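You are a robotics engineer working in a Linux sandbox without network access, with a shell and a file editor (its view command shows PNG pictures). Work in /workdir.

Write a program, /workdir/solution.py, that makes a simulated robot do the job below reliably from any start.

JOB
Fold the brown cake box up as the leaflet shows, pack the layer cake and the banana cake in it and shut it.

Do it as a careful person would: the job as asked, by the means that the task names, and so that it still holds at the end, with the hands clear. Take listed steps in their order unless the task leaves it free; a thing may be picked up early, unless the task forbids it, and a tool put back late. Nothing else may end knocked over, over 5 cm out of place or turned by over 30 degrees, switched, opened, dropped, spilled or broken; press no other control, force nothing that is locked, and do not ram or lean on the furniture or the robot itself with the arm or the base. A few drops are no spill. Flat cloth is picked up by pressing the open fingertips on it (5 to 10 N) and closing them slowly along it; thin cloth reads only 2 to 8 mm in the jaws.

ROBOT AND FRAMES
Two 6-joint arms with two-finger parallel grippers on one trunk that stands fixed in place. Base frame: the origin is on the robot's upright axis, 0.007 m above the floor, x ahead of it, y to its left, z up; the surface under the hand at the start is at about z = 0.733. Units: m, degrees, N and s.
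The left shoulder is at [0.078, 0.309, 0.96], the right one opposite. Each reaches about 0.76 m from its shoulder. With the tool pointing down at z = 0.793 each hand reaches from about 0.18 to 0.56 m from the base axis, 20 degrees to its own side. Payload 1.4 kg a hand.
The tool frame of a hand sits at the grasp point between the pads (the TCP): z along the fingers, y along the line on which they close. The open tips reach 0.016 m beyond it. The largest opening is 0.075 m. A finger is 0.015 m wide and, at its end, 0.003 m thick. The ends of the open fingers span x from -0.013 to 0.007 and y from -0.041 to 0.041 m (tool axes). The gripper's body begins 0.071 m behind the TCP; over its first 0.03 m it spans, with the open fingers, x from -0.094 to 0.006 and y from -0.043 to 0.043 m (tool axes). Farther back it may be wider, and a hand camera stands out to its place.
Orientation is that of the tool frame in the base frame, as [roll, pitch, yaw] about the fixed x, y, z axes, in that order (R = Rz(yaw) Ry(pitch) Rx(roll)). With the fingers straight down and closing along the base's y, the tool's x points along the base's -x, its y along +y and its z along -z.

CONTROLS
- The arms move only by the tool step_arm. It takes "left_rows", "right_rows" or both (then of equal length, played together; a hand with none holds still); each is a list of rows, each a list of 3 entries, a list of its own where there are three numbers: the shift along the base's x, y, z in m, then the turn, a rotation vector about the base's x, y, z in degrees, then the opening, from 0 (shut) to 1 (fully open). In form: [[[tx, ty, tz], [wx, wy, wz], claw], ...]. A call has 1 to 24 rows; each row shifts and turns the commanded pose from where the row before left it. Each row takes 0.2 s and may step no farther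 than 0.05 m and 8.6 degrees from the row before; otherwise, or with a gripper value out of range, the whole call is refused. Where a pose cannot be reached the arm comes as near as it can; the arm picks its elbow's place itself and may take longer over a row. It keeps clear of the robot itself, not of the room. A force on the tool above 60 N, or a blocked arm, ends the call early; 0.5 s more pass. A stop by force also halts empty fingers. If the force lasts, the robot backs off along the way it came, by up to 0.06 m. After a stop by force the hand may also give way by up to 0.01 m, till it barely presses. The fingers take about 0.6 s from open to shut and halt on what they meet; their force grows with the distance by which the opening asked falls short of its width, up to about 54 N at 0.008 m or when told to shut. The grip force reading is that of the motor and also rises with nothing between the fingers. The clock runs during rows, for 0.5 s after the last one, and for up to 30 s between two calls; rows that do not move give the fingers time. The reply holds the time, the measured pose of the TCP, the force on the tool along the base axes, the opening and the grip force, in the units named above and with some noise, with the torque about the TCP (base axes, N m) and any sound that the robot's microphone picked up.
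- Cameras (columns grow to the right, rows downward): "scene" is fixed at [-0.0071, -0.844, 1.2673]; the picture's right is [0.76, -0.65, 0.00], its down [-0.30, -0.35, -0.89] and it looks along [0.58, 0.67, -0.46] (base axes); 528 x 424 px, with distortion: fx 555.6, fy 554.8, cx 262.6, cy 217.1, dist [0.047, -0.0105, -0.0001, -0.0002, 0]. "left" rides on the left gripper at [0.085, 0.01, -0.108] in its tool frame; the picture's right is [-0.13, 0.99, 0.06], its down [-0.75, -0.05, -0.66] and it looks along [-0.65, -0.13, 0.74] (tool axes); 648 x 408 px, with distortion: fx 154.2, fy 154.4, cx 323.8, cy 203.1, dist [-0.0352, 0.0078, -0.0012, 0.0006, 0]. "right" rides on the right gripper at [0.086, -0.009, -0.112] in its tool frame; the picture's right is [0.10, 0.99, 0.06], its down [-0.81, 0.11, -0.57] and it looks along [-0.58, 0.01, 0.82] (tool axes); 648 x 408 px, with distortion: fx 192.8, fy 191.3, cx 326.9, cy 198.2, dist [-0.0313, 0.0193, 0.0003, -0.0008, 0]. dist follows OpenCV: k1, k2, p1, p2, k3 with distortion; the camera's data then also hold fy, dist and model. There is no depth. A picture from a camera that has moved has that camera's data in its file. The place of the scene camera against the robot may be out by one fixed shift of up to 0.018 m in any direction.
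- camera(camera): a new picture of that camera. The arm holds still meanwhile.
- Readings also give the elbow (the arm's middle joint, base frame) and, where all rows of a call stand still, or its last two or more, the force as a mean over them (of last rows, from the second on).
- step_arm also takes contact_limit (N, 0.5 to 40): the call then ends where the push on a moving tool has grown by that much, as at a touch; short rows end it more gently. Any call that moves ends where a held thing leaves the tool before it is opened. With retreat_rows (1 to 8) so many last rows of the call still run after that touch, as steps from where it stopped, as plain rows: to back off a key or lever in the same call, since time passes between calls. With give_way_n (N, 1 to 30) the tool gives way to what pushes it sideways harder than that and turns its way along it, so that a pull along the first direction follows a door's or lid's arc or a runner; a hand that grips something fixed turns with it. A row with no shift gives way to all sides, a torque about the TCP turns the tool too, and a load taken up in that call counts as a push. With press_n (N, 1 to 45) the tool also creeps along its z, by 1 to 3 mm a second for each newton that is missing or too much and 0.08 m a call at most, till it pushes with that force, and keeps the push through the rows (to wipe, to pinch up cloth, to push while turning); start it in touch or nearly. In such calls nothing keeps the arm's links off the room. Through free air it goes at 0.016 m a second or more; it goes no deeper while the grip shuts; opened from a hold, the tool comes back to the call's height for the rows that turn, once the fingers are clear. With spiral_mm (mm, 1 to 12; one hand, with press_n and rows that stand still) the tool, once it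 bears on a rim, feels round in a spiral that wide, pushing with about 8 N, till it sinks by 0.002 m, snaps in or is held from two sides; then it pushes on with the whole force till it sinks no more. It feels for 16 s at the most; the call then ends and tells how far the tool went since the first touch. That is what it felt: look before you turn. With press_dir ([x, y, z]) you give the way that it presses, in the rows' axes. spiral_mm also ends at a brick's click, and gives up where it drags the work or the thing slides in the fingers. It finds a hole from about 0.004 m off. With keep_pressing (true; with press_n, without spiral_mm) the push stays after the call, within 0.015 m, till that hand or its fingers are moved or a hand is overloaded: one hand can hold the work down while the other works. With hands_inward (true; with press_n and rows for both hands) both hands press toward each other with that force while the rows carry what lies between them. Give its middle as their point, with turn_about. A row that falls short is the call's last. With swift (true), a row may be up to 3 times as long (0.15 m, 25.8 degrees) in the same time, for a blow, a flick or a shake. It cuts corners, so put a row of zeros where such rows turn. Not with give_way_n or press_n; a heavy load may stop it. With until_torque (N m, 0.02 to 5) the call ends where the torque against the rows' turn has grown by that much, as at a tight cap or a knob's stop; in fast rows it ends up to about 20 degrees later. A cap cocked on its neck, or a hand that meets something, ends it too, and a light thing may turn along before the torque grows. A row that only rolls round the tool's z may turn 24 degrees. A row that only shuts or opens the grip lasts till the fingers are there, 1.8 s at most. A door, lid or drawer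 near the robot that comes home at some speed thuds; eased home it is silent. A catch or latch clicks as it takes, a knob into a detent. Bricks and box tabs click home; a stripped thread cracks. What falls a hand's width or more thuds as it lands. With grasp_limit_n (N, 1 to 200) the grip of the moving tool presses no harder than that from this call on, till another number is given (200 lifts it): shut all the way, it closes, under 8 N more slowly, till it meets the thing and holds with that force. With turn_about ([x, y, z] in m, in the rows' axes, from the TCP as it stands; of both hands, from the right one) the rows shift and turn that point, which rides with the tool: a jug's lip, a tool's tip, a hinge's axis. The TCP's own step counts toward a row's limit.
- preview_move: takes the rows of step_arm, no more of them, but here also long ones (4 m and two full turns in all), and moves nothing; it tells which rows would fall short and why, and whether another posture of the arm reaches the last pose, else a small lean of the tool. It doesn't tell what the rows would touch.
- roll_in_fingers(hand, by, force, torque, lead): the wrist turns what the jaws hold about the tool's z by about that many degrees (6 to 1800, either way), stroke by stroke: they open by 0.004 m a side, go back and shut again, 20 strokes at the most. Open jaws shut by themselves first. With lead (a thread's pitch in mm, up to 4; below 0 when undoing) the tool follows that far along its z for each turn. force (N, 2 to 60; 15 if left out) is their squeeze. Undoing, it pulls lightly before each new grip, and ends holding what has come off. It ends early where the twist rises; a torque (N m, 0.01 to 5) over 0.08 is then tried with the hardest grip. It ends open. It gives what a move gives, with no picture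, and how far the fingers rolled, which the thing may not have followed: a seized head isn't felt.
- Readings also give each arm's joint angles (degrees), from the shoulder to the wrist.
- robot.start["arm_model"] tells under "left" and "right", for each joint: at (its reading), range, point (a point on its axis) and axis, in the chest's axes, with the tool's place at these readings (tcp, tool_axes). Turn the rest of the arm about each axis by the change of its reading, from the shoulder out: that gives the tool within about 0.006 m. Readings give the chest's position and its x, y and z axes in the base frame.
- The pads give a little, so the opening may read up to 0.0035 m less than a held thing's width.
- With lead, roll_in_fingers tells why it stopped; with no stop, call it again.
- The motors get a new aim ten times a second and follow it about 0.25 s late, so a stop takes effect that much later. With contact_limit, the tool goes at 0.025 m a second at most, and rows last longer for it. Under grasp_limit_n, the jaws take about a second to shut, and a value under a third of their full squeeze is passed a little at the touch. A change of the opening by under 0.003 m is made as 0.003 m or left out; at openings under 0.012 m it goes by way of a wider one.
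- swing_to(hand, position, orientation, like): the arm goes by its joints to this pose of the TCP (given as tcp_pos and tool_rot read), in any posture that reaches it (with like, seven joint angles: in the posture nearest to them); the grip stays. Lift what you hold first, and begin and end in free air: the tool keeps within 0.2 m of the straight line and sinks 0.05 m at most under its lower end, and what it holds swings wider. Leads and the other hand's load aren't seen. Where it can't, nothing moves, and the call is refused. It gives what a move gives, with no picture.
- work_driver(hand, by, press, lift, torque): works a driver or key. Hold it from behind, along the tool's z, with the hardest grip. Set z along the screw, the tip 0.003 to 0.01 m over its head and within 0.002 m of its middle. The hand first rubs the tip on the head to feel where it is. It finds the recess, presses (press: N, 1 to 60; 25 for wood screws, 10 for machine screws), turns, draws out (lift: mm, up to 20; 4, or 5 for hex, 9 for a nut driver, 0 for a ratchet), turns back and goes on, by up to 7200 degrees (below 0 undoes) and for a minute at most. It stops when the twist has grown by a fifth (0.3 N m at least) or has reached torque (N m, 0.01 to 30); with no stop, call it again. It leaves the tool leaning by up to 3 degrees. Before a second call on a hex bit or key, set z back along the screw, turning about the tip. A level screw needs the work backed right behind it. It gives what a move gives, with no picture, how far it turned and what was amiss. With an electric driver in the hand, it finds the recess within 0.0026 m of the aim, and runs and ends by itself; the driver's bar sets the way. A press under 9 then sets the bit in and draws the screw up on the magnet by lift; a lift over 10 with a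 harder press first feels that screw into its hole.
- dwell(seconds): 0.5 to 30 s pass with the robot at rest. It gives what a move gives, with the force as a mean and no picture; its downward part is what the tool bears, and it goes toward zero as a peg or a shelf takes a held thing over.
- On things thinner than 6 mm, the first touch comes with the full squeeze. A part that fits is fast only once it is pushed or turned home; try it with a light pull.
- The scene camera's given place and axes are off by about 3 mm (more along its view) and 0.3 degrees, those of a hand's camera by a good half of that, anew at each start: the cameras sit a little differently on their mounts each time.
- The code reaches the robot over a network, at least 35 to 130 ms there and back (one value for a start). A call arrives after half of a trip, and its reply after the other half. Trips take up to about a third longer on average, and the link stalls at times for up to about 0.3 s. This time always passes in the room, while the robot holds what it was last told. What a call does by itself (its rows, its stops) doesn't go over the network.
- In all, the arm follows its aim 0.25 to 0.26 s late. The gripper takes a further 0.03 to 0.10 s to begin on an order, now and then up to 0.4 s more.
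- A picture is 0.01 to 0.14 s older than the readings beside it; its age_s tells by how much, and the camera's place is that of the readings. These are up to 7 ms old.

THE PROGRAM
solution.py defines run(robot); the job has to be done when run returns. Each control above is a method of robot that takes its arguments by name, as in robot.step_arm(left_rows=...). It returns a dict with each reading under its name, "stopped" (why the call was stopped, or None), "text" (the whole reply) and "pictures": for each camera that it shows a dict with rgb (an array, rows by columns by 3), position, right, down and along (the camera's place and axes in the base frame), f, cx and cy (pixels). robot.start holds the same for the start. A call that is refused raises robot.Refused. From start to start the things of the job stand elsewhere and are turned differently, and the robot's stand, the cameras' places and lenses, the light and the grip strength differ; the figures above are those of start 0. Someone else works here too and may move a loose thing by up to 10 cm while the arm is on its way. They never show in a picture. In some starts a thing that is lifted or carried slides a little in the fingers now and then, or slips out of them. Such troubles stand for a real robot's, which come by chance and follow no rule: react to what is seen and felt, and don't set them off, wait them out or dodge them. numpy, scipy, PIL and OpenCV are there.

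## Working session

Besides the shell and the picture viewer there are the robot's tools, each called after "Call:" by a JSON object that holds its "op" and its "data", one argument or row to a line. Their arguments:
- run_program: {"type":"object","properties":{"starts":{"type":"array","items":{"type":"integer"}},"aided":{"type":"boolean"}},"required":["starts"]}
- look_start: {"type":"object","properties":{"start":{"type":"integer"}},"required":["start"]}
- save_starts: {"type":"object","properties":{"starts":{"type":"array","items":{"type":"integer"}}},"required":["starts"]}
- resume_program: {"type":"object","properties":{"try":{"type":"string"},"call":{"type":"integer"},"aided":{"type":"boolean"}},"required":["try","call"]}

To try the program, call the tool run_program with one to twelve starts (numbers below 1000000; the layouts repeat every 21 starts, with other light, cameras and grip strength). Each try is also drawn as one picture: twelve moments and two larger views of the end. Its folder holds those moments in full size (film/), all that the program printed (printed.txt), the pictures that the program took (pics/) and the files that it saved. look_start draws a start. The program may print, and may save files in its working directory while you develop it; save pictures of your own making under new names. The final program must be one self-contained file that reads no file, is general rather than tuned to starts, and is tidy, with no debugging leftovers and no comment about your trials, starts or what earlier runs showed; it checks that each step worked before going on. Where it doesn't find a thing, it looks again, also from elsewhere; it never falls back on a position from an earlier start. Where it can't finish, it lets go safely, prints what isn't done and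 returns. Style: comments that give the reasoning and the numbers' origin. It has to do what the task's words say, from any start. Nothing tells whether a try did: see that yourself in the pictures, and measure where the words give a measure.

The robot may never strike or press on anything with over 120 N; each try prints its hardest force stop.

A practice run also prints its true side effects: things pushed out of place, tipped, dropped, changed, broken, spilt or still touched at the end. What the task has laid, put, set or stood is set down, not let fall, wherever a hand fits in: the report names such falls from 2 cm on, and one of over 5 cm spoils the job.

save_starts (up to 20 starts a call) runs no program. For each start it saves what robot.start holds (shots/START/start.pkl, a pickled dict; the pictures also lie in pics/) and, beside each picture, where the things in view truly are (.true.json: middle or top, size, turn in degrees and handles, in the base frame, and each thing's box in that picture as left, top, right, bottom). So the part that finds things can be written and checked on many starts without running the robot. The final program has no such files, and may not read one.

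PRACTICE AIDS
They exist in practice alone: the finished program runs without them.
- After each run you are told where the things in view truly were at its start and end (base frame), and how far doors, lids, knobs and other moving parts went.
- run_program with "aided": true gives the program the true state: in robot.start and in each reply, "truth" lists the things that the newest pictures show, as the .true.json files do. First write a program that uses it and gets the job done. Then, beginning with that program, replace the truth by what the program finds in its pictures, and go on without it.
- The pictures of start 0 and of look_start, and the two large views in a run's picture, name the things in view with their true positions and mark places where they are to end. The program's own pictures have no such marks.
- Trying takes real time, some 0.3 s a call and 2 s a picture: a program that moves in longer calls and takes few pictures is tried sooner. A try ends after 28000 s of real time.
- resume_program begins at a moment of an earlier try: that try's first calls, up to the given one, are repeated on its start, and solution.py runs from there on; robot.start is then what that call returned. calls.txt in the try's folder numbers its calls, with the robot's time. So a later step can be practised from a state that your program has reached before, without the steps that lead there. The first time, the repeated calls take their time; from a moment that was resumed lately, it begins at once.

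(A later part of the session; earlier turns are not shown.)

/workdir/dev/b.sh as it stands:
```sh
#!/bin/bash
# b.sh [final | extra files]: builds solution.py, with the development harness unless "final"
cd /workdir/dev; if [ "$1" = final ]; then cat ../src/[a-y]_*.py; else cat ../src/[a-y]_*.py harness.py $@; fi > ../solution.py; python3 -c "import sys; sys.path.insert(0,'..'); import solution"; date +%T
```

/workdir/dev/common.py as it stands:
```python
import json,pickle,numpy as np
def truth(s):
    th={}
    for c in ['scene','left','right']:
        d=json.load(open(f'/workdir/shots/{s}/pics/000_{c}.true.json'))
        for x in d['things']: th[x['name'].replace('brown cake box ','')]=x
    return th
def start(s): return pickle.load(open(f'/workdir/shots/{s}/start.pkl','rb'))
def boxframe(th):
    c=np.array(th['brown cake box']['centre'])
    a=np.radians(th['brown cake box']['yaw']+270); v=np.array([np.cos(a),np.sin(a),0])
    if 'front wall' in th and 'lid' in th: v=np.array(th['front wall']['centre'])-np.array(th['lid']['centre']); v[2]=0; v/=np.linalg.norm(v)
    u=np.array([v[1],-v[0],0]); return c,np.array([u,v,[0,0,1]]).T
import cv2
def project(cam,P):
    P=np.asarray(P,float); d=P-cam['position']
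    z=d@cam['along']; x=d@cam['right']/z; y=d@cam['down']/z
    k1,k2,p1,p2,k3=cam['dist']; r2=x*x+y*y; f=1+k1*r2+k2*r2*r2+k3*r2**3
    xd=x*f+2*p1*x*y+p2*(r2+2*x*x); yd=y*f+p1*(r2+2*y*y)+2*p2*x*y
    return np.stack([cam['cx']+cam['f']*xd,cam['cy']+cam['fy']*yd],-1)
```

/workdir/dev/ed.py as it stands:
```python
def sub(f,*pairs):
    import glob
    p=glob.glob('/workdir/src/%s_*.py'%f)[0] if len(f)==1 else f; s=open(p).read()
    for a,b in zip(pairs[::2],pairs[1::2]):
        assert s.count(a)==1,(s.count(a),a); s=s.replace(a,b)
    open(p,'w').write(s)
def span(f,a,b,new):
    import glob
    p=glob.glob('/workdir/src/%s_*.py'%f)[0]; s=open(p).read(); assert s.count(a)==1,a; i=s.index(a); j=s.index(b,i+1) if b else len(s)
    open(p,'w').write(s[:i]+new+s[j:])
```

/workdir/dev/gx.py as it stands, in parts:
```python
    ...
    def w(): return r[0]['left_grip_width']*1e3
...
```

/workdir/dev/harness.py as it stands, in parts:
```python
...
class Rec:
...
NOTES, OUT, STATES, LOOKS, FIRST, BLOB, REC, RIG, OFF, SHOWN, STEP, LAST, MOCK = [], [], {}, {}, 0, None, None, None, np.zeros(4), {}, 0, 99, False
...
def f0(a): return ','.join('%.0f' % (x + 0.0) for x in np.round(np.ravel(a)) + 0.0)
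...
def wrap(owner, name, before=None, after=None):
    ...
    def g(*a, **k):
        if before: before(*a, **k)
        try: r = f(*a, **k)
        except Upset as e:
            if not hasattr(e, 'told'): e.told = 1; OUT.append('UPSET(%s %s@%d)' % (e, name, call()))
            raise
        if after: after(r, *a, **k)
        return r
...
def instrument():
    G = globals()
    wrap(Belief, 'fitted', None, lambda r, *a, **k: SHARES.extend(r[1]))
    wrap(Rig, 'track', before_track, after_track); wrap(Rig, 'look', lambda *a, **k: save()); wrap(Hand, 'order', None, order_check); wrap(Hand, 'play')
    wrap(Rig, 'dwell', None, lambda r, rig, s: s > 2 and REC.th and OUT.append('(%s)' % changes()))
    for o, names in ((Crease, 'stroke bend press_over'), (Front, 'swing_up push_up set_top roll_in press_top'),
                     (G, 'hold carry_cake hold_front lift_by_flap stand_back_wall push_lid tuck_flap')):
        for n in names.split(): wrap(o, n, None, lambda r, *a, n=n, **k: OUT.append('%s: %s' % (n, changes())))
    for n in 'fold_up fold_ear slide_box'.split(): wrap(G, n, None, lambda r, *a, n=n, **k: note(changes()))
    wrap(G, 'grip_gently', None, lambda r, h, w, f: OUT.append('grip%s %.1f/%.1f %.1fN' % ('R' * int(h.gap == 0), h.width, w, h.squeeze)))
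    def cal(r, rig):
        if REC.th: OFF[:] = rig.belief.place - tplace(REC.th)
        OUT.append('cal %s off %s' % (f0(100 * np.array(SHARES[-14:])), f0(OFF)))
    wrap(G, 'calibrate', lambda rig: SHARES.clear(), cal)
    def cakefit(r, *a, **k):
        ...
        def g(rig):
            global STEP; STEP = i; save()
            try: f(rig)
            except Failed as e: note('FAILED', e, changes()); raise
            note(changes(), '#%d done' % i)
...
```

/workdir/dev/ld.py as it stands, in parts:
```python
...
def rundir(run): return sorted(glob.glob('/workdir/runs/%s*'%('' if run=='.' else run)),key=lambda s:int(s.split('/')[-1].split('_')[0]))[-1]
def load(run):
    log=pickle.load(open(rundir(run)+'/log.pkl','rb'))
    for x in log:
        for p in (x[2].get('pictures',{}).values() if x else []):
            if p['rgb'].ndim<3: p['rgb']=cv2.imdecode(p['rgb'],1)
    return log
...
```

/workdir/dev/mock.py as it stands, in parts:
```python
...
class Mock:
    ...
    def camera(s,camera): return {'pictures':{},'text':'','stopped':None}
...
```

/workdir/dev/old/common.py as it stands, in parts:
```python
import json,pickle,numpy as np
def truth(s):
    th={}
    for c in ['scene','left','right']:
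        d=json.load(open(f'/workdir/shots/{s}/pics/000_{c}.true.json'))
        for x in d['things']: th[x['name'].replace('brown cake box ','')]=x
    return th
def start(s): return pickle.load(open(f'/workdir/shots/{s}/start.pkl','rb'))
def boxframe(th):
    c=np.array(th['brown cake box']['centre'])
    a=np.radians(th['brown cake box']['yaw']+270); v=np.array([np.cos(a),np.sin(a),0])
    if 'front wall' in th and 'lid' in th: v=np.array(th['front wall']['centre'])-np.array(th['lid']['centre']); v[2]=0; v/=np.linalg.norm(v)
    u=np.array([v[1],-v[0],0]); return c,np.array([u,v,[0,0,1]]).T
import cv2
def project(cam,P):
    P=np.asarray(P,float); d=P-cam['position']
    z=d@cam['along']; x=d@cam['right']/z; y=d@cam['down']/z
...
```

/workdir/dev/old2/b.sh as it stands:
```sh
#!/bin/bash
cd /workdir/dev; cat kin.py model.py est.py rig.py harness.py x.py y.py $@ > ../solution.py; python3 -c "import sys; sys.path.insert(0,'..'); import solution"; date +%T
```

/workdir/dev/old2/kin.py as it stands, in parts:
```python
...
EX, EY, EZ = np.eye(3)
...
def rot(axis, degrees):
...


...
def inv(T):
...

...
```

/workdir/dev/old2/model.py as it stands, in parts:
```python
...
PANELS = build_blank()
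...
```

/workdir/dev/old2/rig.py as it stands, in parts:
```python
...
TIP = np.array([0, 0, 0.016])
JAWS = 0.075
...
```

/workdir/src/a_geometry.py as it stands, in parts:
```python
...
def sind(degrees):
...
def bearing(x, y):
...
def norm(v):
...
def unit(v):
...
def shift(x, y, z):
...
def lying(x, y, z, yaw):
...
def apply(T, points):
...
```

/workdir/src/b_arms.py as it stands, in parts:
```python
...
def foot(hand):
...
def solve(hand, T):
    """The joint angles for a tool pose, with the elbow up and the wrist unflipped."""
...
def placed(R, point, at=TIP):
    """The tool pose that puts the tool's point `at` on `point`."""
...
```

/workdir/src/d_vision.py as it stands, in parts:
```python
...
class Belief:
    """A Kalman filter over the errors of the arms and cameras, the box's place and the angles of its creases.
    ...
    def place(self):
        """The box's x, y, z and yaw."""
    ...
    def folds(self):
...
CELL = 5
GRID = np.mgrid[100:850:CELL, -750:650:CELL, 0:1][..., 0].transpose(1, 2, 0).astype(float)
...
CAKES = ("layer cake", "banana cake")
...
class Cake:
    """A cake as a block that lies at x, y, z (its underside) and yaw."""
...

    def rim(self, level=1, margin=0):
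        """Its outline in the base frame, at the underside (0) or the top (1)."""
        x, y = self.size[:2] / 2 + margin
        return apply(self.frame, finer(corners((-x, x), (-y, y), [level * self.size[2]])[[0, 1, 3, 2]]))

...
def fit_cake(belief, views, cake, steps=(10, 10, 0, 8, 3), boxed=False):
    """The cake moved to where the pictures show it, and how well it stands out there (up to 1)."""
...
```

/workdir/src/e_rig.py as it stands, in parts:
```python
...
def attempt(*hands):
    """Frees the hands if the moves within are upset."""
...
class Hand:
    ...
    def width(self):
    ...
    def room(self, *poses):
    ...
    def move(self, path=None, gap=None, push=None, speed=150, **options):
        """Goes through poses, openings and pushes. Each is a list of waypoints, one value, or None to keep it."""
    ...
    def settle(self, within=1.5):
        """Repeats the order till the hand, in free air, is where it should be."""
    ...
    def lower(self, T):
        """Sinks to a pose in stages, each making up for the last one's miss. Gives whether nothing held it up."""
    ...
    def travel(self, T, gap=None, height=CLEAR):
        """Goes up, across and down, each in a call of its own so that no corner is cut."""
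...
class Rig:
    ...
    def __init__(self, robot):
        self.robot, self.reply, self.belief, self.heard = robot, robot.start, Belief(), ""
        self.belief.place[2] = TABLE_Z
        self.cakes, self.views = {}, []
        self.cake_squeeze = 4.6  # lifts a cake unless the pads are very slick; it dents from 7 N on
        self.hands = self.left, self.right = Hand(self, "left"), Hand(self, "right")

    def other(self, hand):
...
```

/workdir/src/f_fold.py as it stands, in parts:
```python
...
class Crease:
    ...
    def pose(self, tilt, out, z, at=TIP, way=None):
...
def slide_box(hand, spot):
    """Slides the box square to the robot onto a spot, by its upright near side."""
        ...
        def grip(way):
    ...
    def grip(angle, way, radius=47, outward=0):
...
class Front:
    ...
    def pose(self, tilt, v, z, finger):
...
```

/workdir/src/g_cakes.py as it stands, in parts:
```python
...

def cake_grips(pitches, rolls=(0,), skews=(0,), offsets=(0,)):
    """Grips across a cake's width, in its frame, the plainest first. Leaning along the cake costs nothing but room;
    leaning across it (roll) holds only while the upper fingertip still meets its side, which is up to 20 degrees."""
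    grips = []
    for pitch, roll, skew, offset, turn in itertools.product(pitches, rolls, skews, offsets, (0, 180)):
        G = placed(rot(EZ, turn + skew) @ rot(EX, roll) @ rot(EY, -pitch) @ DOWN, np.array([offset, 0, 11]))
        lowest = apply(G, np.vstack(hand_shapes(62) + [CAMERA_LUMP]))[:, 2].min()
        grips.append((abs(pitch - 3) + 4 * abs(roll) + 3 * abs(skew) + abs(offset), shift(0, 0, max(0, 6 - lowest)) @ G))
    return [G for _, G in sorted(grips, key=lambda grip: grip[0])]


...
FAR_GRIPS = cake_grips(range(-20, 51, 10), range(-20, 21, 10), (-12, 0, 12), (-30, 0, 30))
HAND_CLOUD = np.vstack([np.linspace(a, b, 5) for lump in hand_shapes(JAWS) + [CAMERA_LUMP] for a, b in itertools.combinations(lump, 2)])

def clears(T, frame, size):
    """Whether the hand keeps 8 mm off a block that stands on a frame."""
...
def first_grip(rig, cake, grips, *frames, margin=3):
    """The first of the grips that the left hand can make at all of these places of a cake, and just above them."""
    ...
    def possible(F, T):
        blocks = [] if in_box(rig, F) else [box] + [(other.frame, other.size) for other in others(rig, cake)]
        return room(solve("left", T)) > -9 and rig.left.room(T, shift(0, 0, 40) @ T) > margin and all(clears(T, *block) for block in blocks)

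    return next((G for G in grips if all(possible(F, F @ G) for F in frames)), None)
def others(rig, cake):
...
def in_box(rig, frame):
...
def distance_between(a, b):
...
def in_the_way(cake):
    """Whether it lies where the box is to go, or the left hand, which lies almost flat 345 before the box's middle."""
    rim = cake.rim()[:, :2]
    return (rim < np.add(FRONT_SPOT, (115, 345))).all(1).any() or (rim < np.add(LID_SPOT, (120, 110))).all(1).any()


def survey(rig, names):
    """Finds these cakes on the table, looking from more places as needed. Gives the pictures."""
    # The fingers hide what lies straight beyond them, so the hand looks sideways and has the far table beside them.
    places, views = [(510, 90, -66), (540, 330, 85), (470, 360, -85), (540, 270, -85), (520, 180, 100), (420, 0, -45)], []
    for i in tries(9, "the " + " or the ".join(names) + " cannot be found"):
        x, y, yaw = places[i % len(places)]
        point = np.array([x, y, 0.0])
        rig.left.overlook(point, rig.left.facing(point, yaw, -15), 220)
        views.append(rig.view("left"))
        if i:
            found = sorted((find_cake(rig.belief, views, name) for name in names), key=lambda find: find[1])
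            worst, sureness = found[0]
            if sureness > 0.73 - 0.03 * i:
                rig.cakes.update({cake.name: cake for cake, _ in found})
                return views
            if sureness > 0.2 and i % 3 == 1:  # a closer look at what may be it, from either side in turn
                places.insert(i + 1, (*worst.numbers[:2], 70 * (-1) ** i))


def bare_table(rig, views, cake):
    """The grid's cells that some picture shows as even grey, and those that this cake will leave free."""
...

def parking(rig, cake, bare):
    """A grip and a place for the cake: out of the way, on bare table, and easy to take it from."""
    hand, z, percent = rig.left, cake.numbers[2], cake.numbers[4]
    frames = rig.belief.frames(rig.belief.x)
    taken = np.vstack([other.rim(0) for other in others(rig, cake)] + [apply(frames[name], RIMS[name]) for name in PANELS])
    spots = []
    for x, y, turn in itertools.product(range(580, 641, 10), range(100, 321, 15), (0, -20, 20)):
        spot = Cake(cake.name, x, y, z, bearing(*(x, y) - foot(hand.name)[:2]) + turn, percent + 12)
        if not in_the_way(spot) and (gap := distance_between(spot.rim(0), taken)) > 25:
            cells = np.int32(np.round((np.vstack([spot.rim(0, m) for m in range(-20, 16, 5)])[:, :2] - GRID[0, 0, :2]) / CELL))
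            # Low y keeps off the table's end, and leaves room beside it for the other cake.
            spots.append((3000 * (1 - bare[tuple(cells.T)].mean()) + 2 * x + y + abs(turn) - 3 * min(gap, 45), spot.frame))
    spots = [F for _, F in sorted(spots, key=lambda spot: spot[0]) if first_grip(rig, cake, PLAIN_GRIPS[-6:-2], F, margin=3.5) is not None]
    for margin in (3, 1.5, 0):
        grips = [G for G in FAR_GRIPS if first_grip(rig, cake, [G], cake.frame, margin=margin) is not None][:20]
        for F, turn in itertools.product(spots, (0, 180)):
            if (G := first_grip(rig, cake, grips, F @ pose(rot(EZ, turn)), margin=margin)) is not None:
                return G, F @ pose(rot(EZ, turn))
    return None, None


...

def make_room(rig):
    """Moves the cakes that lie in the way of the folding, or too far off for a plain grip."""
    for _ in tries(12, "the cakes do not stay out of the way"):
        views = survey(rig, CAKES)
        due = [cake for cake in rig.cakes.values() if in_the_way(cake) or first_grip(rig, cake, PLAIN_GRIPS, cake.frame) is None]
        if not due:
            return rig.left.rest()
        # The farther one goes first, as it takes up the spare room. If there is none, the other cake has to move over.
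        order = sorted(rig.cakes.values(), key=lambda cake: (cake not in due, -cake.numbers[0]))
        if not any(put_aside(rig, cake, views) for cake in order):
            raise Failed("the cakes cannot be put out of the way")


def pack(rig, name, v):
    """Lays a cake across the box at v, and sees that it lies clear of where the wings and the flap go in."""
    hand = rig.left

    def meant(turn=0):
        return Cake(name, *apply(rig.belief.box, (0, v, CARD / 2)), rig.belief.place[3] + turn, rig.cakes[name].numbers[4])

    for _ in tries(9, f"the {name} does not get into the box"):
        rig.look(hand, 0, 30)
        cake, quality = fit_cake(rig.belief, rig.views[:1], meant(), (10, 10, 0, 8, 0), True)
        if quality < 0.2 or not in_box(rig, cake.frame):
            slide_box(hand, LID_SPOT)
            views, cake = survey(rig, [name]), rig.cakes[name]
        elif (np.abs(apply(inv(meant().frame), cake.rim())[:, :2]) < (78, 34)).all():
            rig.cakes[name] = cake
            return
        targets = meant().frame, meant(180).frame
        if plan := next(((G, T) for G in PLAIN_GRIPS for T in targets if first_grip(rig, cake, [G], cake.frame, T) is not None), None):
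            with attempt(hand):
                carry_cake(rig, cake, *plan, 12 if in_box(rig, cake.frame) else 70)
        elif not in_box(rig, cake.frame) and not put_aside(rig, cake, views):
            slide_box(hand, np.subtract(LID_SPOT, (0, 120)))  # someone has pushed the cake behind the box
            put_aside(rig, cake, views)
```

```bash
cd /workdir/dev; grep -n "ban" ../runs/077_start26/notes.txt | cut -c1-400 | tail -5; cat > t_x.py <<'E'
from ld import *
S,K=pickle.load(open(rundir('077_start26')+'/states.pkl','rb')); L=load('077_start26')
class R: start=L[0][2]
for k in sorted(S):
    if 690<k<800:
        st=pickle.loads(S[k]); print(k,st['step'],{n:c.round() for n,c in st['cakes'].items()},st['x'][:4])
st=pickle.loads(S[max(k for k in S if k<800)])
rig=Rig(R); rig.belief=Belief(st['x'],st['cov']); rig.cakes={k:Cake(k,*c) for k,c in st['cakes'].items()}
print(rig.belief.place)
for c in (Cake('banana cake',596,132,rig.belief.place[2]-1.5,-17,96),rig.cakes['banana cake']):
  box = rig.belief.box, (2 * HALF_U, 2 * HALF_V, WALL * sind(rig.belief.folds["far side"]))
  for G in PLAIN_GRIPS[-8:]:
    T=c.frame@G; T2=Cake('b',*apply(rig.belief.box,(0,28,1.5)),0).frame@G
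    print(G[:3,2].round(2).tolist(),'%.1f %.1f'%(rig.left.room(T,shift(0,0,40)@T),rig.left.room(T2,shift(0,0,40)@T2)),clears(T,*box))
E
./py t_x.py
```

```text
17:[321] <308 no ban63> <321 96,78 0,0,0> box415,-25,746,-1
42:[716] <716 91,95 4,2,0> <716 ban q-54 -130,-151,17> 
43:[787] <726 ban q81 0,1,1> grip 43.6/43.9 5.0N carry_cake: ban584,118,759,0 <787 88,84 3,1,-1> <787 ban q-60 -106,-138,21> 
44:[841] <794 ban q85 -1,0,-2> grip 43.9/43.2 4.9N LEFT carry_cake: ban606,276,759,0 <841 82,86 4,1,-1> <841 ban q-58 -130,-291,18> 
45:[908] <849 ban q77 1,3,1> grip 43.6/44.6 5.5N carry_cake: ban469,25,762,0 <908 89,90 3,2,-1> <908 ban q72 3,0,1>  #8 done
709 7 {'layer cake': array([465., -32., 748.,  -0.,  96.]), 'banana cake': array([595., 138., 745., -18.,  95.])} [-0.9 -0.8  0.   2.9]
713 8 {'layer cake': array([468., -33., 748.,  -1.,  96.]), 'banana cake': array([595., 138., 745., -18.,  95.])} [-0.9 -0.8  0.   2.9]
783 8 {'layer cake': array([468., -33., 748.,  -1.,  96.]), 'banana cake': array([596., 133., 745., -17.,  96.])} [-0.9 -0.8  0.   2.9]
[466.4   5.1 746.4   0.2]
[0.34, 0.0, -0.94] 2.2 6.1 False
[-0.34, 0.0, -0.94] -61.9 -31.4 False
[0.42, 0.0, -0.91] 3.9 6.9 False
[-0.42, 0.0, -0.91] -62.0 -33.3 False
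[0.5, 0.0, -0.87] 5.2 7.7 False
[-0.5, 0.0, -0.87] -61.9 -35.2 False
[0.57, 0.0, -0.82] 6.2 8.3 False
[-0.57, 0.0, -0.82] -61.8 -37.3 True
[0.34, 0.0, -0.94] 2.2 6.1 False
[-0.34, 0.0, -0.94] -62.0 -31.4 False
[0.42, 0.0, -0.91] 3.9 6.9 False
[-0.42, 0.0, -0.91] -61.9 -33.3 False
[0.5, 0.0, -0.87] 5.2 7.7 False
[-0.5, 0.0, -0.87] -61.8 -35.2 False
[0.57, 0.0, -0.82] 6.2 8.3 False
[-0.57, 0.0, -0.82] -61.7 -37.3 True
```

```bash
cd /workdir/dev; cp -r ../src /tmp/src_before_slide; cat ed.py; cat > /tmp/e1.py <<'E'
import sys; sys.path.insert(0,'/workdir/dev')
from ed import *
span('g','def cake_grips','HAND_CLOUD =','''def cake_grips(pitches, offsets=(0,), rolls=(0,), skews=(0,)):
    """Grips across a cake's width, in its frame, the plainest first. Leaning along the cake (pitch) costs nothing but
    room, till the camera nears the table at 45 degrees. Leaning across it (roll), the upper fingertip meets its side
    only up to 20 degrees."""
    grips = []
    for pitch, offset, roll, skew, turn in itertools.product(pitches, offsets, rolls, skews, (0, 180)):
        G = placed(rot(EZ, turn + skew) @ rot(EX, roll) @ rot(EY, -pitch) @ DOWN, np.array([offset, 0, 11 + 0.4 * abs(roll)]))
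        if apply(G, CAMERA_LUMP)[:, 2].min() > 15 + 0.5 * abs(roll):
            grips.append((abs(pitch - 3) + abs(offset) + 4 * abs(roll) + 4 * abs(skew), G))
    return [G for _, G in sorted(grips, key=lambda grip: grip[0])]


PLAIN_GRIPS = cake_grips(range(-10, 36, 5))  # with these the gripper's body clears the box's walls
# Held gently, a cake turns out of the jaws unless they take it squarely by its middle. So the other grips only drag it.
LIFTING_GRIPS = cake_grips(range(-20, 46, 5))
DRAGGING_GRIPS = cake_grips(range(-15, 46, 10), range(-40, 41, 20), range(-20, 21, 10), (-12, 0, 12))
''')
sub('g','''    """Whether it lies where the box is to go, or the left hand, which lies almost flat 345 before the box's middle."""''',
'''    """Whether it lies where the left hand is to work, almost flat and up to 345 before the box's middle; or so near
    the box's last place that the open hand would not get round it."""''',
"np.add(LID_SPOT, (120, 110))","np.add(LID_SPOT, (130, 135))")
span('g','def parking','def make_room','''def layout(rig, cake):
    """Points around all else that is known to be on the table."""
    frames = rig.belief.frames(rig.belief.x)
    return np.vstack([other.rim(0) for other in others(rig, cake)] + [apply(frames[name], RIMS[name]) for name in PANELS])


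def clutter(bare, cake):
    """The share of the ground under and around a cake that is not seen to be bare."""
    points = np.vstack([cake.rim(0, margin) for margin in range(-20, 16, 5)])
    return 1 - bare[tuple(np.int32(np.round((points - GRID[0, 0])[:, :2] / CELL)).T)].mean()


def handy(rig, cake, frame):
    """Whether a cake that ends a little off this place can still be taken with a plain grip."""
    return first_grip(rig, cake, PLAIN_GRIPS[:-2], frame, margin=3.5) is not None


def parking(rig, cake, bare):
    """A grip to lift the cake by, and a place for it: out of the way, on bare table, and easy to take it from."""
    grips = [G for G in LIFTING_GRIPS if first_grip(rig, cake, [G], cake.frame) is not None]
    # The way from the arm to the other cake has to stay free, too.
    lanes = [other.rim(0) + t * (foot("left") - other.frame[:3, 3]) * (1, 1, 0) for other in others(rig, cake) for t in (0.07, 0.14)]
    taken, spots = np.vstack([layout(rig, cake)] + lanes), []
    for x, y, turn in itertools.product(range(580, 641, 10), range(140, 321, 15), (0, -20, 20)) if grips else ():
        spot = Cake(cake.name, x, y, cake.numbers[2], bearing(*(x, y) - foot("left")[:2]) + turn, cake.numbers[4] + 12)
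        if not in_the_way(spot) and (gap := distance_between(spot.rim(0), taken)) > 25:
            # Low y keeps off the table's end, and leaves room beside it for the other cake.
            spots.append((3000 * clutter(bare, spot) + 2 * x + y + abs(turn) - 3 * min(gap, 45), spot.frame))
    for (_, F), turn in itertools.product(sorted(spots, key=lambda spot: spot[0]), (0, 180)):
        if handy(rig, cake, F) and (G := first_grip(rig, cake, grips, F @ pose(rot(EZ, turn)))) is not None:
            return G, F @ pose(rot(EZ, turn))


def dragging(rig, cake, bare):
    """A grip and a short way over bare table, in the cake's frame, that bring it within easy reach. Swinging it about
    a point of its long axis comes first, since that works even if it is loose in the jaws."""
    taken, ways = layout(rig, cake), []
    least = min(15, distance_between(cake.rim(0), taken) - 2)
    for pivot, turn, pull in itertools.product((0, -60, 60, -150, 150), range(-90, 91, 15), range(-120, 121, 20)):
        way = [shift(pivot, 0, 0) @ pose(rot(EZ, t * turn)) @ shift(t * pull - pivot, 0, 0) for t in np.linspace(0.2, 1, 5)]
        if handy(rig, cake, cake.frame @ way[-1]):
            swept = [cake.moved(cake.frame @ step) for step in way]
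            if min(distance_between(place.rim(0), taken) for place in swept) > least:
                ways.append((300 * sum(clutter(bare, place) for place in swept) + norm(way[-1][:3, 3]) + abs(pull) + abs(turn) / 2, way))
    for margin in (3, 1.5, 0):
        grips = [G for G in DRAGGING_GRIPS if first_grip(rig, cake, [G], cake.frame, margin=margin) is not None][:12]
        for _, way in sorted(ways, key=lambda way: way[0])[:60]:
            if (G := first_grip(rig, cake, grips, *[cake.frame @ step for step in way], margin=margin)) is not None:
                return G, way


def holds(hand, width):
    """Whether the jaws have a cake of this width. Empty, they read up to 0.3 N."""
    return hand.width > width - 8 and hand.squeeze > 0.6


def grip_gently(hand, width, wary, squeeze):
    """Closes in on a cake, which may be met from the opening `wary` on, till the jaws press it with about this force."""
    # A force limit is passed at the touch, so the jaws go by width instead, and press with 6 N for each mm that they
    # fall short. But they step by 3 mm at the least. So near the cake they go back by 5 before each two steps, which
    # takes them 1 mm farther. A step is asked for as 2.2 mm, so that one cut short by the cake prompts no other.
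    touches = 0
    for _ in range(45):
        hand.move(gap=min(hand.width - 2.2, hand.gap - 0.2))  # an order that is the same as the last is ignored
        touches += hand.squeeze > 1.5
        if hand.squeeze > squeeze or touches > 6:
            return
        if hand.width < width - 7:
            break
        if hand.width < wary + 3 or hand.squeeze > 1:
            hand.move(gap=hand.width + 5)
            hand.move(gap=hand.width - 2.2)
    raise Upset


def take_cake(rig, cake, grip, squeeze):
    """Takes a last look from just above the cake, in case it has been moved, and grips it. Gives where it lies."""
    hand = rig.left
    hand.travel(shift(0, 0, 36) @ cake.frame @ grip, JAWS)
    view = rig.view(hand.name)
    seen, quality = fit_cake(rig.belief, [view], cake, (4, 4, 0, 3, 0), in_box(rig, cake.frame))
    change, sight = seen.numbers - cake.numbers, unit((cake.frame - rig.belief.camera(view))[:3, 3])
    if sight[2] > -0.7:  # a grazing view tells where the cake is, but not how far off
        change[:3] -= sight * (sight @ change[:3])
    if quality < 0.1 or norm(change) > 18:
        raise Upset
    frame, width, (skew, _, roll) = Cake(cake.name, *cake.numbers + change).frame, cake.size[1], np.abs(grip[:3, 1])
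    hand.move(shift(0, 0, 36) @ frame @ grip, width + 18 if in_box(rig, frame) else JAWS)
    if not hand.lower(frame @ grip):
        raise Upset
    wary = width + 4 + 25 * (skew + roll)  # 25 mm is about how long and how wide the fingers lie against it
    # Leaning jaws sink till the lower finger is on the table, so that the upper one gets well down the cake's side.
    hand.move(shift(0, 0, -30 * roll) @ hand.goal, min(hand.gap, wary + 7))
    grip_gently(hand, width, wary, squeeze)
    return frame


def leave_cake(rig, cake, frame):
    rig.left.move(gap=rig.left.width + (10 if in_box(rig, frame) else 16), push=NONE)
    rig.left.move(shift(0, 0, 60) @ rig.left.goal, speed=80)
    rig.cakes[cake.name] = cake.moved(frame)


def carry_cake(rig, cake, grip, target, height):
    """Takes a cake to a target at this height and sets it down; or back where it lay, if something is in the way."""
    hand, home = rig.left, take_cake(rig, cake, grip, 4.5)  # it dents from 7 N on
    hand.move(shift(0, 0, 14) @ hand.goal, speed=60)
    hand.settle(9)
    for frame in (target, home):
        hand.travel(shift(0, 0, height) @ frame @ grip, height=height + 8)
        if not holds(hand, cake.size[1]):
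            break
        if hand.lower(frame @ grip):
            hand.move(push=-2 * EZ)  # so that it bears on the ground before the jaws open
            return leave_cake(rig, cake, frame)
    raise Upset


def drag_cake(rig, cake, grip, way):
    hand, home = rig.left, take_cake(rig, cake, grip, 3)
    hand.move([home @ step @ inv(home) @ hand.goal for step in way], speed=40)
    leave_cake(rig, cake, home @ way[-1])


def put_aside(rig, cake, views):
    """Lifts a cake to a better place, or drags it nearer if it is too far off for that. Gives whether there was a way."""
    bare = bare_table(rig, views, cake)
    with attempt(rig.left):
        if plan := parking(rig, cake, bare):
            line = np.linspace(cake.frame[:3, 3], plan[1][:3, 3], 20)
            carry_cake(rig, cake, *plan, 12 if all(distance_between(line, other.rim(0)) > 80 for other in others(rig, cake)) else 44)
        elif not handy(rig, cake, cake.frame) and (plan := dragging(rig, cake, bare)):
            drag_cake(rig, cake, *plan)
    return bool(plan)


''')
sub('g','def make_room(rig):','def make_room(rig, names=CAKES):','survey(rig, CAKES)\n        due = [cake for cake in rig.cakes.values() if','survey(rig, names)\n        cakes = [rig.cakes[name] for name in names]\n        due = [cake for cake in cakes if',
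'sorted(rig.cakes.values(), key=lambda cake: (cake not','sorted(cakes, key=lambda cake: (cake not',
'''            views, cake = survey(rig, [name]), rig.cakes[name]''','''            survey(rig, [name])
            cake = rig.cakes[name]''',
'''        elif not in_box(rig, cake.frame) and not put_aside(rig, cake, views):
            slide_box(hand, np.subtract(LID_SPOT, (0, 120)))  # someone has pushed the cake behind the box
            put_aside(rig, cake, views)''','''        elif not in_box(rig, cake.frame):
            if cake.numbers[1] < 160:  # someone has pushed it behind the box
                slide_box(hand, np.subtract(LID_SPOT, (0, 120)))
            make_room(rig, [name])''')
sub('e','''        self.cake_squeeze = 4.6  # lifts a cake unless the pads are very slick; it dents from 7 N on
''','')
sub('d','''    def rim(self, level=1''','''    def moved(self, frame):
        return Cake(self.name, *frame[:3, 3], bearing(*frame[:2, 0]), self.numbers[4])

    def rim(self, level=1''')
E
python3 /tmp/e1.py; grep -n "GRID\b" ../src/d_vision.py | head -3; sed -i "s/wrap(G, 'grip_gently', None, .*/wrap(G, 'grip_gently', None, lambda r, h, w, y, f: OUT.append('grip %.1f\/%.1f+%.0f %.1fN' % (h.width, w, y - w - 4, h.squeeze)))/; s/'hold carry_cake/'hold drag_cake carry_cake/" harness.py; ./b.sh; cat mock.py; cat mocks.sh
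```

```text
def sub(f,*pairs):
    import glob
    p=glob.glob('/workdir/src/%s_*.py'%f)[0] if len(f)==1 else f; s=open(p).read()
    for a,b in zip(pairs[::2],pairs[1::2]):
        assert s.count(a)==1,(s.count(a),a); s=s.replace(a,b)
    open(p,'w').write(s)
def span(f,a,b,new):
    import glob
    p=glob.glob('/workdir/src/%s_*.py'%f)[0]; s=open(p).read(); assert s.count(a)==1,a; i=s.index(a); j=s.index(b,i+1) if b else len(s)
    open(p,'w').write(s[:i]+new+s[j:])
302:GRID = np.mgrid[100:850:CELL, -750:650:CELL, 0:1][..., 0].transpose(1, 2, 0).astype(float)
308:    P = apply(inv(belief.camera(view)), GRID + z * EZ)
324:        allowed = allowed & (norm(GRID - GRID[i, j]) > 60)
07:12:11
"""Kinematics-only stand-in for the robot and its vision, to catch unreachable poses and typos before a real try."""
import sys,os; sys.path.insert(0,'/workdir'); sys.path.insert(0,'/workdir/dev')
from common import *
import solution as S
n=int(sys.argv[1]); th=truth(n)
class Mock:
    class Refused(Exception): pass
    def __init__(s):
        s.start=start(n); s.T={h:S.read_pose(h,s.start) for h in S.SIDE}; s.r=dict(s.start,text='time_s',heard='click',stopped=None,pictures={}); s.lim=200
    def step_arm(s,**kw):
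        r=dict(s.r); s.lim=kw.get('grasp_limit_n',s.lim)
        for h in S.SIDE:
            for t,w,g in kw.get(h+'_rows',[]):
                assert np.linalg.norm(t)<=.05 and np.linalg.norm(w)<=8.6
                s.T[h]=S.pose(S.rot(w,np.linalg.norm(w))@s.T[h][:3,:3],s.T[h][:3,3]+1000*np.array(t)); cake=any(f.name=='carry_cake' for f in S.traceback.extract_stack()); r[h+'_grip_width']=max(g*0.075,.044 if cake else .002); r[h+'_grip_force']=8*(r[h+'_grip_width']>g*.075)
            q=S.solve(h,s.T[h])-getattr(S.RIG,h).lead; k=-S.SIDE[h]; M=S.chain(h,q-getattr(S.RIG,h).give(q,getattr(S.RIG,h).push))[0]
            r[h+'_joint angles']=[k*q[0],q[1],0,q[2],q[3],90+k*q[4],k*q[5]]; r[h+'_tcp_pos']=M[:3,3]/1000
            r[h+'_tool_rot']=S.Rotation.from_matrix(M[:3,:3]).as_euler('xyz',degrees=True)
        s.r=r; return r
    def dwell(s,**kw): return s.r
    def camera(s,camera): return {'pictures':{},'text':'','stopped':None}
c,R=boxframe(th)
def blank(v): b=S.Belief(); b.place[:]=*c*1000,S.bearing(*R[:2,0]); return b
S.find_blank=blank; S.Rig.view=lambda s,n:s.robot.camera(camera=n)
def fitted(b,v,r=0):
    b=S.Belief(b.x,b.cov); f=b.x[54:]; f[f==88]=95; f[[6,10]]=np.minimum(f[[6,10]],87)
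    for i in range(54,68): b.doubt(i,.1)
    return b,[1]*len(v)
S.Belief.fitted=fitted
S.find_cake=lambda b,v,k:(S.RIG.cakes.get(k) or S.Cake(k,*np.array(th[k]['centre'][:2])*1000,b.place[2]-1.5,th[k]['yaw'],th[k]['size'][0]/.00124),1)
S.fit_cake=lambda b,v,c,*a:(S.RIG.cakes[c.name],1)
S.bare_table=lambda *a:S.GRID[...,1]<330
S.Belief.camera=lambda b,v:S.RIG.left.tool@S.shift(85,0,-108)
S.after_track=lambda *a:0
S.MOCK=True; os.chdir('/tmp'); S.run(Mock()); import re
t=' '.join(S.NOTES); print(n,len(S.REC.log),sum(x[0]=='camera' for x in S.REC.log),t.count('carry_cake:'),*dict.fromkeys(re.findall(r'LIMIT\(.*?\)|UPSET\(.*?\)|cpu \d+',t)),*re.findall(r'<\d+ (\w+ )q100 (\d+,-?\d+)',t) if len(sys.argv)>2 else '')
#!/bin/bash
cd /workdir/dev; seq 0 20 | xargs -P2 -I{} sh -c './py mock.py {} | grep -v "is folded" | sed "s/ cpu.*//" | tr "\n" " "; echo -n "| "'; echo
```

```bash
cd /workdir/dev; cat > /tmp/e2.py <<'E'
import sys; sys.path.insert(0,'/workdir/dev')
from ed import *
sub('g','''            survey(rig, [name])
            cake = rig.cakes[name]''','''            views, cake = survey(rig, [name]), rig.cakes[name]''','''            make_room(rig, [name])''','''            put_aside(rig, cake, views)
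            make_room(rig, [name])''')
sub('mock.py',"f.name=='carry_cake'","f.name in('carry_cake','drag_cake')","t.count('carry_cake:'),","*re.findall(r'(?:CARRY|DRAG)\\S+',t)[:-2],")
sub('harness.py',"    def cal(r, rig):","""    def gd(g): return 'p%.0fr%.0fo%.0f' % (np.degrees(np.arcsin(abs(g[0, 2]))), np.degrees(np.arcsin(abs(g[2, 1]))), apply(g, TIP)[0]) + 's' * int(abs(g[0, 1]) > .1)
    wrap(G, 'carry_cake', lambda rig, c, g, T, h: OUT.append('CARRY:%s:%s>%s' % (c.name[0], gd(g), f0(T[:2, 3]))))
    wrap(G, 'drag_cake', lambda rig, c, g, w: OUT.append('DRAG:%s:%s>%s(%s)' % (c.name[0], gd(g), f0((c.frame @ w[-1])[:2, 3]), f0([*w[-1][:2, 3], bearing(*w[-1][:2, 0])]))))
    def cal(r, rig):""")
E
python3 /tmp/e2.py; ./b.sh; sed -i 's/sed "s\/ cpu.\*\/\/"/sed "s\/CARRY:\/\/g; s\/r0o0\/\/g"/' mocks.sh; time ./mocks.sh | tr '|' '\n'
```

```text
< truncated: earlier output is in /tmp/bash_jobs.1000/88c6d3c66a0f/stdout >
( grip_gently@935) UPSET( grip_gently@1064) UPSET( grip_gently@1193) UPSET( grip_gently@1322) UPSET( grip_gently@1451) UPSET( grip_gently@1580) cpu 151 
 Stopped, because the cakes do not stay out of the way. Not done: make room for folding, fold up the sides, fold in the ears, roll and lock the front wall, fold the wings and the flap, raise the back wall and the lid, pack the layer cake, pack the banana cake, shut the box 6 1593 52 l:p25>600,170 l:p25>600,170 l:p25>600,170 l:p25>600,170 l:p25>600,170 l:p25>600,170 l:p25>600,170 l:p25>600,170 l:p25>600,170 l:p25>600,170 UPSET( grip_gently@161) UPSET( grip_gently@290) UPSET( grip_gently@419) UPSET( grip_gently@548) UPSET( grip_gently@677) UPSET( grip_gently@806) UPSET( grip_gently@935) UPSET( grip_gently@1064) UPSET( grip_gently@1193) UPSET( grip_gently@1322) UPSET( grip_gently@1451) UPSET( grip_gently@1580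) cpu 7 
 Stopped, because the cakes do not stay out of the way. Not done: make room for folding, fold up the sides, fold in the ears, roll and lock the front wall, fold the wings and the flap, raise the back wall and the lid, pack the layer cake, pack the banana cake, shut the box 7 1593 52 b:p25>600,170 b:p25>600,170 b:p25>600,170 b:p25>600,170 b:p25>600,170 b:p25>600,170 b:p25>600,170 b:p25>600,170 b:p25>600,170 b:p25>600,170 UPSET( grip_gently@161) UPSET( grip_gently@290) UPSET( grip_gently@419) UPSET( grip_gently@548) UPSET( grip_gently@677) UPSET( grip_gently@806) UPSET( grip_gently@935) UPSET( grip_gently@1064) UPSET( grip_gently@1193) UPSET( grip_gently@1322) UPSET( grip_gently@1451) UPSET( grip_gently@1580) cpu 7 
 Stopped, because the cakes do not stay out of the way. Not done: make room for folding, fold up the sides, fold in the ears, roll and lock the front wall, fold the wings and the flap, raise the back wall and the lid, pack the layer cake, pack the banana cake, shut the box 8 1593 52 l:p25>600,170 l:p25>600,170 l:p25>600,170 l:p25>600,170 l:p25>600,170 l:p25>600,170 l:p25>600,170 l:p25>600,170 l:p25>600,170 l:p25>600,170 UPSET( grip_gently@161) UPSET( grip_gently@290) UPSET( grip_gently@419) UPSET( grip_gently@548) UPSET( grip_gently@677) UPSET( grip_gently@806) UPSET( grip_gently@935) UPSET( grip_gently@1064) UPSET( grip_gently@1193) UPSET( grip_gently@1322) UPSET( grip_gently@1451) UPSET( grip_gently@1580) cpu 7 
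 Stopped, because the cakes do not stay out of the way. Not done: make room for folding, fold up the sides, fold in the ears, roll and lock the front wall, fold the wings and the flap, raise the back wall and the lid, pack the layer cake, pack the banana cake, shut the box 5 1593 52 DRAG:b:p30r20o0s>626,173(30,52,-60) DRAG:b:p30r20o0s>626,173(30,52,-60) DRAG:b:p30r20o0s>626,173(30,52,-60) DRAG:b:p30r20o0s>626,173(30,52,-60) DRAG:b:p30r20o0s>626,173(30,52,-60) DRAG:b:p30r20o0s>626,173(30,52,-60) DRAG:b:p30r20o0s>626,173(30,52,-60) DRAG:b:p30r20o0s>626,173(30,52,-60) DRAG:b:p30r20o0s>626,173(30,52,-60) DRAG:b:p30r20o0s>626,173(30,52,-60) UPSET( grip_gently@161) UPSET( grip_gently@290) UPSET( grip_gently@419) UPSET( grip_gently@548) UPSET( grip_gently@677) UPSET( grip_gently@806) UPSET( grip_gently@935) UPSET( grip_gently@1064) UPSET( grip_gently@1193) UPSET( grip_gently@1322) UPSET( grip_gently@1451) UPSET( grip_gently@1580) LIMIT(rest/travel J3 6) cpu 152 
 Stopped, because the cakes do not stay out of the way. Not done: make room for folding, fold up the sides, fold in the ears, roll and lock the front wall, fold the wings and the flap, raise the back wall and the lid, pack the layer cake, pack the banana cake, shut the box 10 1593 52 l:p30>600,155 l:p30>600,155 l:p30>600,155 l:p30>600,155 l:p30>600,155 l:p30>600,155 l:p30>600,155 l:p30>600,155 l:p30>600,155 l:p30>600,155 UPSET( grip_gently@161) UPSET( grip_gently@290) UPSET( grip_gently@419) UPSET( grip_gently@548) UPSET( grip_gently@677) UPSET( grip_gently@806) UPSET( grip_gently@935) UPSET( grip_gently@1064) UPSET( grip_gently@1193) UPSET( grip_gently@1322) UPSET( grip_gently@1451) UPSET( grip_
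Still running in the background as job /tmp/bash_jobs.1000/88c6d3c66a0f (pid 16181).
```

```bash
kill -- -$(cat /tmp/bash_jobs.1000/88c6d3c66a0f/pid); cd /workdir/dev; cat > /tmp/e2.py <<'E'
import sys; sys.path.insert(0,'/workdir/dev')
from ed import *
sub('mock.py',"r[h+'_grip_width']=max(g*0.075","g=g-.8/75*(abs(r[h+'_grip_width']-g*.075-.0022)<1e-5); r[h+'_grip_width']=max(g*0.075")
sub('g','''        if handy(rig, cake, cake.frame @ way[-1]):
''','''        if norm((cake.frame @ way[-1])[:2, 3] - foot("left")[:2]) < 620 and handy(rig, cake, cake.frame @ way[-1]):
''','''        blocks = [] if in_box(rig, F) else [box] + [(other.frame, other.size) for other in others(rig, cake)]
        return room(solve("left", T)) > -9 and rig.left.room(T, shift(0, 0, 40) @ T) > margin and all(clears(T, *block) for block in blocks)
''','''        if room(solve("left", T)) < -1 or rig.left.room(T, shift(0, 0, 40) @ T) < margin:  # the quick test first
            return False
        return in_box(rig, F) or all(clears(T, *block) for block in blocks)
''','''    box = rig.belief.box, (2 * HALF_U, 2 * HALF_V, WALL * sind(rig.belief.folds["far side"]))
''','''    box = rig.belief.box, (2 * HALF_U, 2 * HALF_V, WALL * sind(rig.belief.folds["far side"]))
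    blocks = [box] + [(other.frame, other.size) for other in others(rig, cake)]
''')
E
python3 /tmp/e2.py; ./b.sh; time (timeout 400 ./mocks.sh | tr '|' '\n' | cut -c1-250)
```

```text
07:22:17
Stopped, because the cakes do not stay out of the way. Not done: make room for folding, fold up the sides, fold in the ears, roll and lock the front wall, fold the wings and the flap, raise the back wall and the lid, pack the layer cake, pack the ban
 Stopped, because the cakes do not stay out of the way. Not done: make room for folding, fold up the sides, fold in the ears, roll and lock the front wall, fold the wings and the flap, raise the back wall and the lid, pack the layer cake, pack the ba
 Stopped, because the cakes do not stay out of the way. Not done: make room for folding, fold up the sides, fold in the ears, roll and lock the front wall, fold the wings and the flap, raise the back wall and the lid, pack the layer cake, pack the ba
 3 863 138 DRAG:l:p35r10o20>633,228(-30,-120,-45) b:p25>610,320 cpu 9 
 Stopped, because the cakes do not stay out of the way. Not done: make room for folding, fold up the sides, fold in the ears, roll and lock the front wall, fold the wings and the flap, raise the back wall and the lid, pack the layer cake, pack the ba
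 Stopped, because the cakes do not stay out of the way. Not done: make room for folding, fold up the sides, fold in the ears, roll and lock the front wall, fold the wings and the flap, raise the back wall and the lid, pack the layer cake, pack the ba
 Stopped, because the cakes do not stay out of the way. Not done: make room for folding, fold up the sides, fold in the ears, roll and lock the front wall, fold the wings and the flap, raise the back wall and the lid, pack the layer cake, pack the ba
 Stopped, because the cakes do not stay out of the way. Not done: make room for folding, fold up the sides, fold in the ears, roll and lock the front wall, fold the wings and the flap, raise the back wall and the lid, pack the layer cake, pack the ba
 Stopped, because the cakes do not stay out of the way. Not done: make room for folding, fold up the sides, fold in the ears, roll and lock the front wall, fold the wings and the flap, raise the back wall and the lid, pack the layer cake, pack the ba
 Stopped, because the cakes do not stay out of the way. Not done: make room for folding, fold up the sides, fold in the ears, roll and lock the front wall, fold the wings and the flap, raise the back wall and the lid, pack the layer cake, pack the ba
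 10 908 138 l:p30>600,155 b:p30>600,275 cpu 8 
 Stopped, because the cakes do not stay out of the way. Not done: make room for folding, fold up the sides, fold in the ears, roll and lock the front wall, fold the wings and the flap, raise the back wall and the lid, pack the layer cake, pack the ba
 11 862 135 DRAG:b:p25r20o0>626,282(5,-19,-75) cpu 10 
 Stopped, because the cakes do not stay out of the way. Not done: make room for folding, fold up the sides, fold in the ears, roll and lock the front wall, fold the wings and the flap, raise the back wall and the lid, pack the layer cake, pack the ba
 Stopped, because the layer cake does not get into the box. Not done: pack the layer cake, pack the banana cake, shut the box 13 1130 165 DRAG:l:p35r20o-40>602,150(-69,-40,30) b:p20>600,275 l:p30>458,-37 l:p30>458,-37 l:p30>458,-37 l:p30>458,-37 l:p3
 Stopped, because the cakes do not stay out of the way. Not done: make room for folding, fold up the sides, fold in the ears, roll and lock the front wall, fold the wings and the flap, raise the back wall and the lid, pack the layer cake, pack the ba
 Stopped, because the cakes do not stay out of the way. Not done: make room for folding, fold up the sides, fold in the ears, roll and lock the front wall, fold the wings and the flap, raise the back wall and the lid, pack the layer cake, pack the ba
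 17 856 138 b:p45>620,170 l:p20>600,275 cpu 8 
 Stopped, because the cakes do not stay out of the way. Not done: make room for folding, fold up the sides, fold in the ears, roll and lock the front wall, fold the wings and the flap, raise the back wall and the lid, pack the layer cake, pack the ba
 Stopped, because the cakes do not stay out of the way. Not done: make room for folding, fold up the sides, fold in the ears, roll and lock the front wall, fold the wings and the flap, raise the back wall and the lid, pack the layer cake, pack the ba
 Stopped, because the cakes do not stay out of the way. Not done: make room for folding, fold up the sides, fold in the ears, roll and lock the front wall, fold the wings and the flap, raise the back wall and the lid, pack the layer cake, pack the ba
 
real	1m19.124s
user	2m31.650s
sys	0m1.255s
```

```bash
cd /workdir/dev; cat > /tmp/e2.py <<'E'
import sys; sys.path.insert(0,'/workdir/dev')
from ed import *
sub('mock.py',"g=g-.8/75*(abs(r[h+'_grip_width']-g*.075-.0022)<1e-5);","g=JAW.setdefault(g,g-.8/75*(abs(r[h+'_grip_width']-g*.075-.0022)<1e-5));","class Mock:","JAW={}\nclass Mock:")
E
python3 /tmp/e2.py; time (timeout 400 ./mocks.sh | tr '|' '\n' | sed 's/Not done.*shut the box//' | cut -c1-200)
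```

```text
1 904 138 l:p25>610,200 b:p25>610,290 cpu 7 
 2 935 138 DRAG:l:p35r20o40>638,285(15,-95,-30) b:p25>610,155 cpu 8 
 Stopped, because the cakes do not stay out of the way.  0 657 52 b:p25>610,290 b:p25>610,290 b:p25>610,290 b:p25>610,290 b:p25>610,290 b:p25>610,290 b:p25>610,290 b:p25>610,290 b:p25>610,290 b:p25>61
 3 863 138 DRAG:l:p35r10o20>633,228(-30,-120,-45) b:p25>610,320 cpu 9 
 4 932 141 DRAG:l:p25r20o0>594,111(0,0,-60) l:p30>600,170 b:p20>600,275 cpu 12 
 5 894 138 DRAG:b:p30r20o0s>626,173(30,52,-60) l:p20>600,275 cpu 9 
 6 833 135 l:p25>600,170 cpu 7 
 7 892 138 b:p25>600,170 l:p20>600,275 cpu 8 
 8 818 135 l:p25>600,170 cpu 7 
 10 908 138 l:p30>600,155 b:p30>600,275 cpu 8 
 9 950 141 DRAG:l:p45>598,90(-40,0,0) b:p30>600,230 l:p30>610,320 cpu 10 
 12 872 138 l:p25>620,275 b:p35>600,170 cpu 8 
 11 862 135 DRAG:b:p25r20o0>626,282(5,-19,-75) cpu 10 
 14 856 138 b:p45>600,170 l:p20>600,275 cpu 8 
 13 908 138 DRAG:l:p35r20o-40>602,150(-69,-40,30) b:p20>600,275 cpu 9 
 15 916 138 b:p25>610,155 l:p20>600,275 cpu 7 
 16 933 141 DRAG:b:p30r20o20s>582,82(30,-52,60) b:p30>600,170 l:p20>600,275 cpu 10 
 17 856 138 b:p45>620,170 l:p20>600,275 cpu 7 
 18 962 141 DRAG:l:p35r10o-40>605,113(-75,36,-15) l:p30>600,275 b:p30>610,155 cpu 9 
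 19 872 138 l:p40>600,155 b:p20>600,275 cpu 7 
 20 916 138 b:p35>610,155 l:p20>600,275 cpu 7 
 
real	1m37.350s
user	3m6.777s
sys	0m1.430s
```

```bash
cd /workdir/dev; cat > t_x.py <<'E'
from ld import *
for s,n in ((0,'layer'),(2,'layer'),(13,'layer'),(5,'banana'),(16,'banana')):
    c=truth(s)[n+' cake']; p=1000*np.array(c['centre']); F=lying(p[0],p[1],p[2]-16,c['yaw']); o=[]
    for roll,skew,pm in ((20,0,40),(25,0,40),(20,12,40),(25,12,40),(20,20,40),(10,20,40),(20,12,45)):
        best=max((min(room(solve('left',F@G)),room(solve('left',shift(0,0,40)@F@G))),pi,of) for pi in range(0,pm+1,5) for of in (-45,0,45) for r in (roll,-roll) for k in (skew,-skew) for t in (0,180) for G in [placed(rot(EZ,t+k)@rot(EX,r)@rot(EY,-pi)@DOWN,np.array([of,0,19]))])
        o.append('r%ds%d:%.1f p%d o%d'%(roll,skew,*best))
    print(s,' | '.join(o))
E
./py t_x.py; grep -l . ../runs/*start0/notes.txt | tail -3; grep -h "#1 done" ../runs/*start0/notes.txt | tail -2 | cut -c1-500
```

```text
0 r20s0:-1.2 p40 o45 | r25s0:1.2 p40 o45 | r20s12:1.4 p40 o45 | r25s12:3.0 p40 o45 | r20s20:2.4 p40 o45 | r10s20:-1.2 p40 o45 | r20s12:2.1 p45 o45
2 r20s0:4.1 p40 o45 | r25s0:5.0 p40 o45 | r20s12:4.7 p40 o45 | r25s12:5.3 p40 o45 | r20s20:4.8 p40 o45 | r10s20:3.5 p40 o45 | r20s12:5.3 p45 o45
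13 r20s0:4.8 p40 o-45 | r25s0:5.7 p40 o-45 | r20s12:5.5 p40 o-45 | r25s12:6.2 p40 o-45 | r20s20:5.7 p40 o-45 | r10s20:4.4 p40 o-45 | r20s12:6.0 p45 o-45
5 r20s0:2.2 p35 o-45 | r25s0:3.7 p30 o-45 | r20s12:4.0 p40 o-45 | r25s12:5.0 p40 o-45 | r20s20:4.7 p40 o-45 | r10s20:2.3 p40 o-45 | r20s12:4.2 p45 o-45
16 r20s0:1.1 p15 o-45 | r25s0:3.2 p15 o-45 | r20s12:3.3 p40 o45 | r25s12:4.5 p40 o45 | r20s20:4.2 p40 o45 | r10s20:1.2 p40 o45 | r20s12:3.5 p45 o45
../runs/051_start0/notes.txt
../runs/055_start0/notes.txt
../runs/062_start0/notes.txt
[127] <44 lay q76 13,-20,1> gripR 52.8/45.3 4.0N LEFT UPSET( carry_cake@55) <65 lay q70 11,-14,3> LEFT gripR 47.9/44.6 5.4N LEFT carry_cake: lay622,146,750,1 <89 ban q84 1,1,0> grip 46.9/45.3 2.6N carry_cake: ban605,255,750,0  #1 done
[120] <46 lay q85 7,-15,-2> LEFT gripR 49.7/44.6 4.9N carry_cake: lay604,137,750,0 <78 ban q87 -2,1,-1> grip 46.9/45.3 2.9N LEFT carry_cake: ban604,239,750,0  #1 done
```

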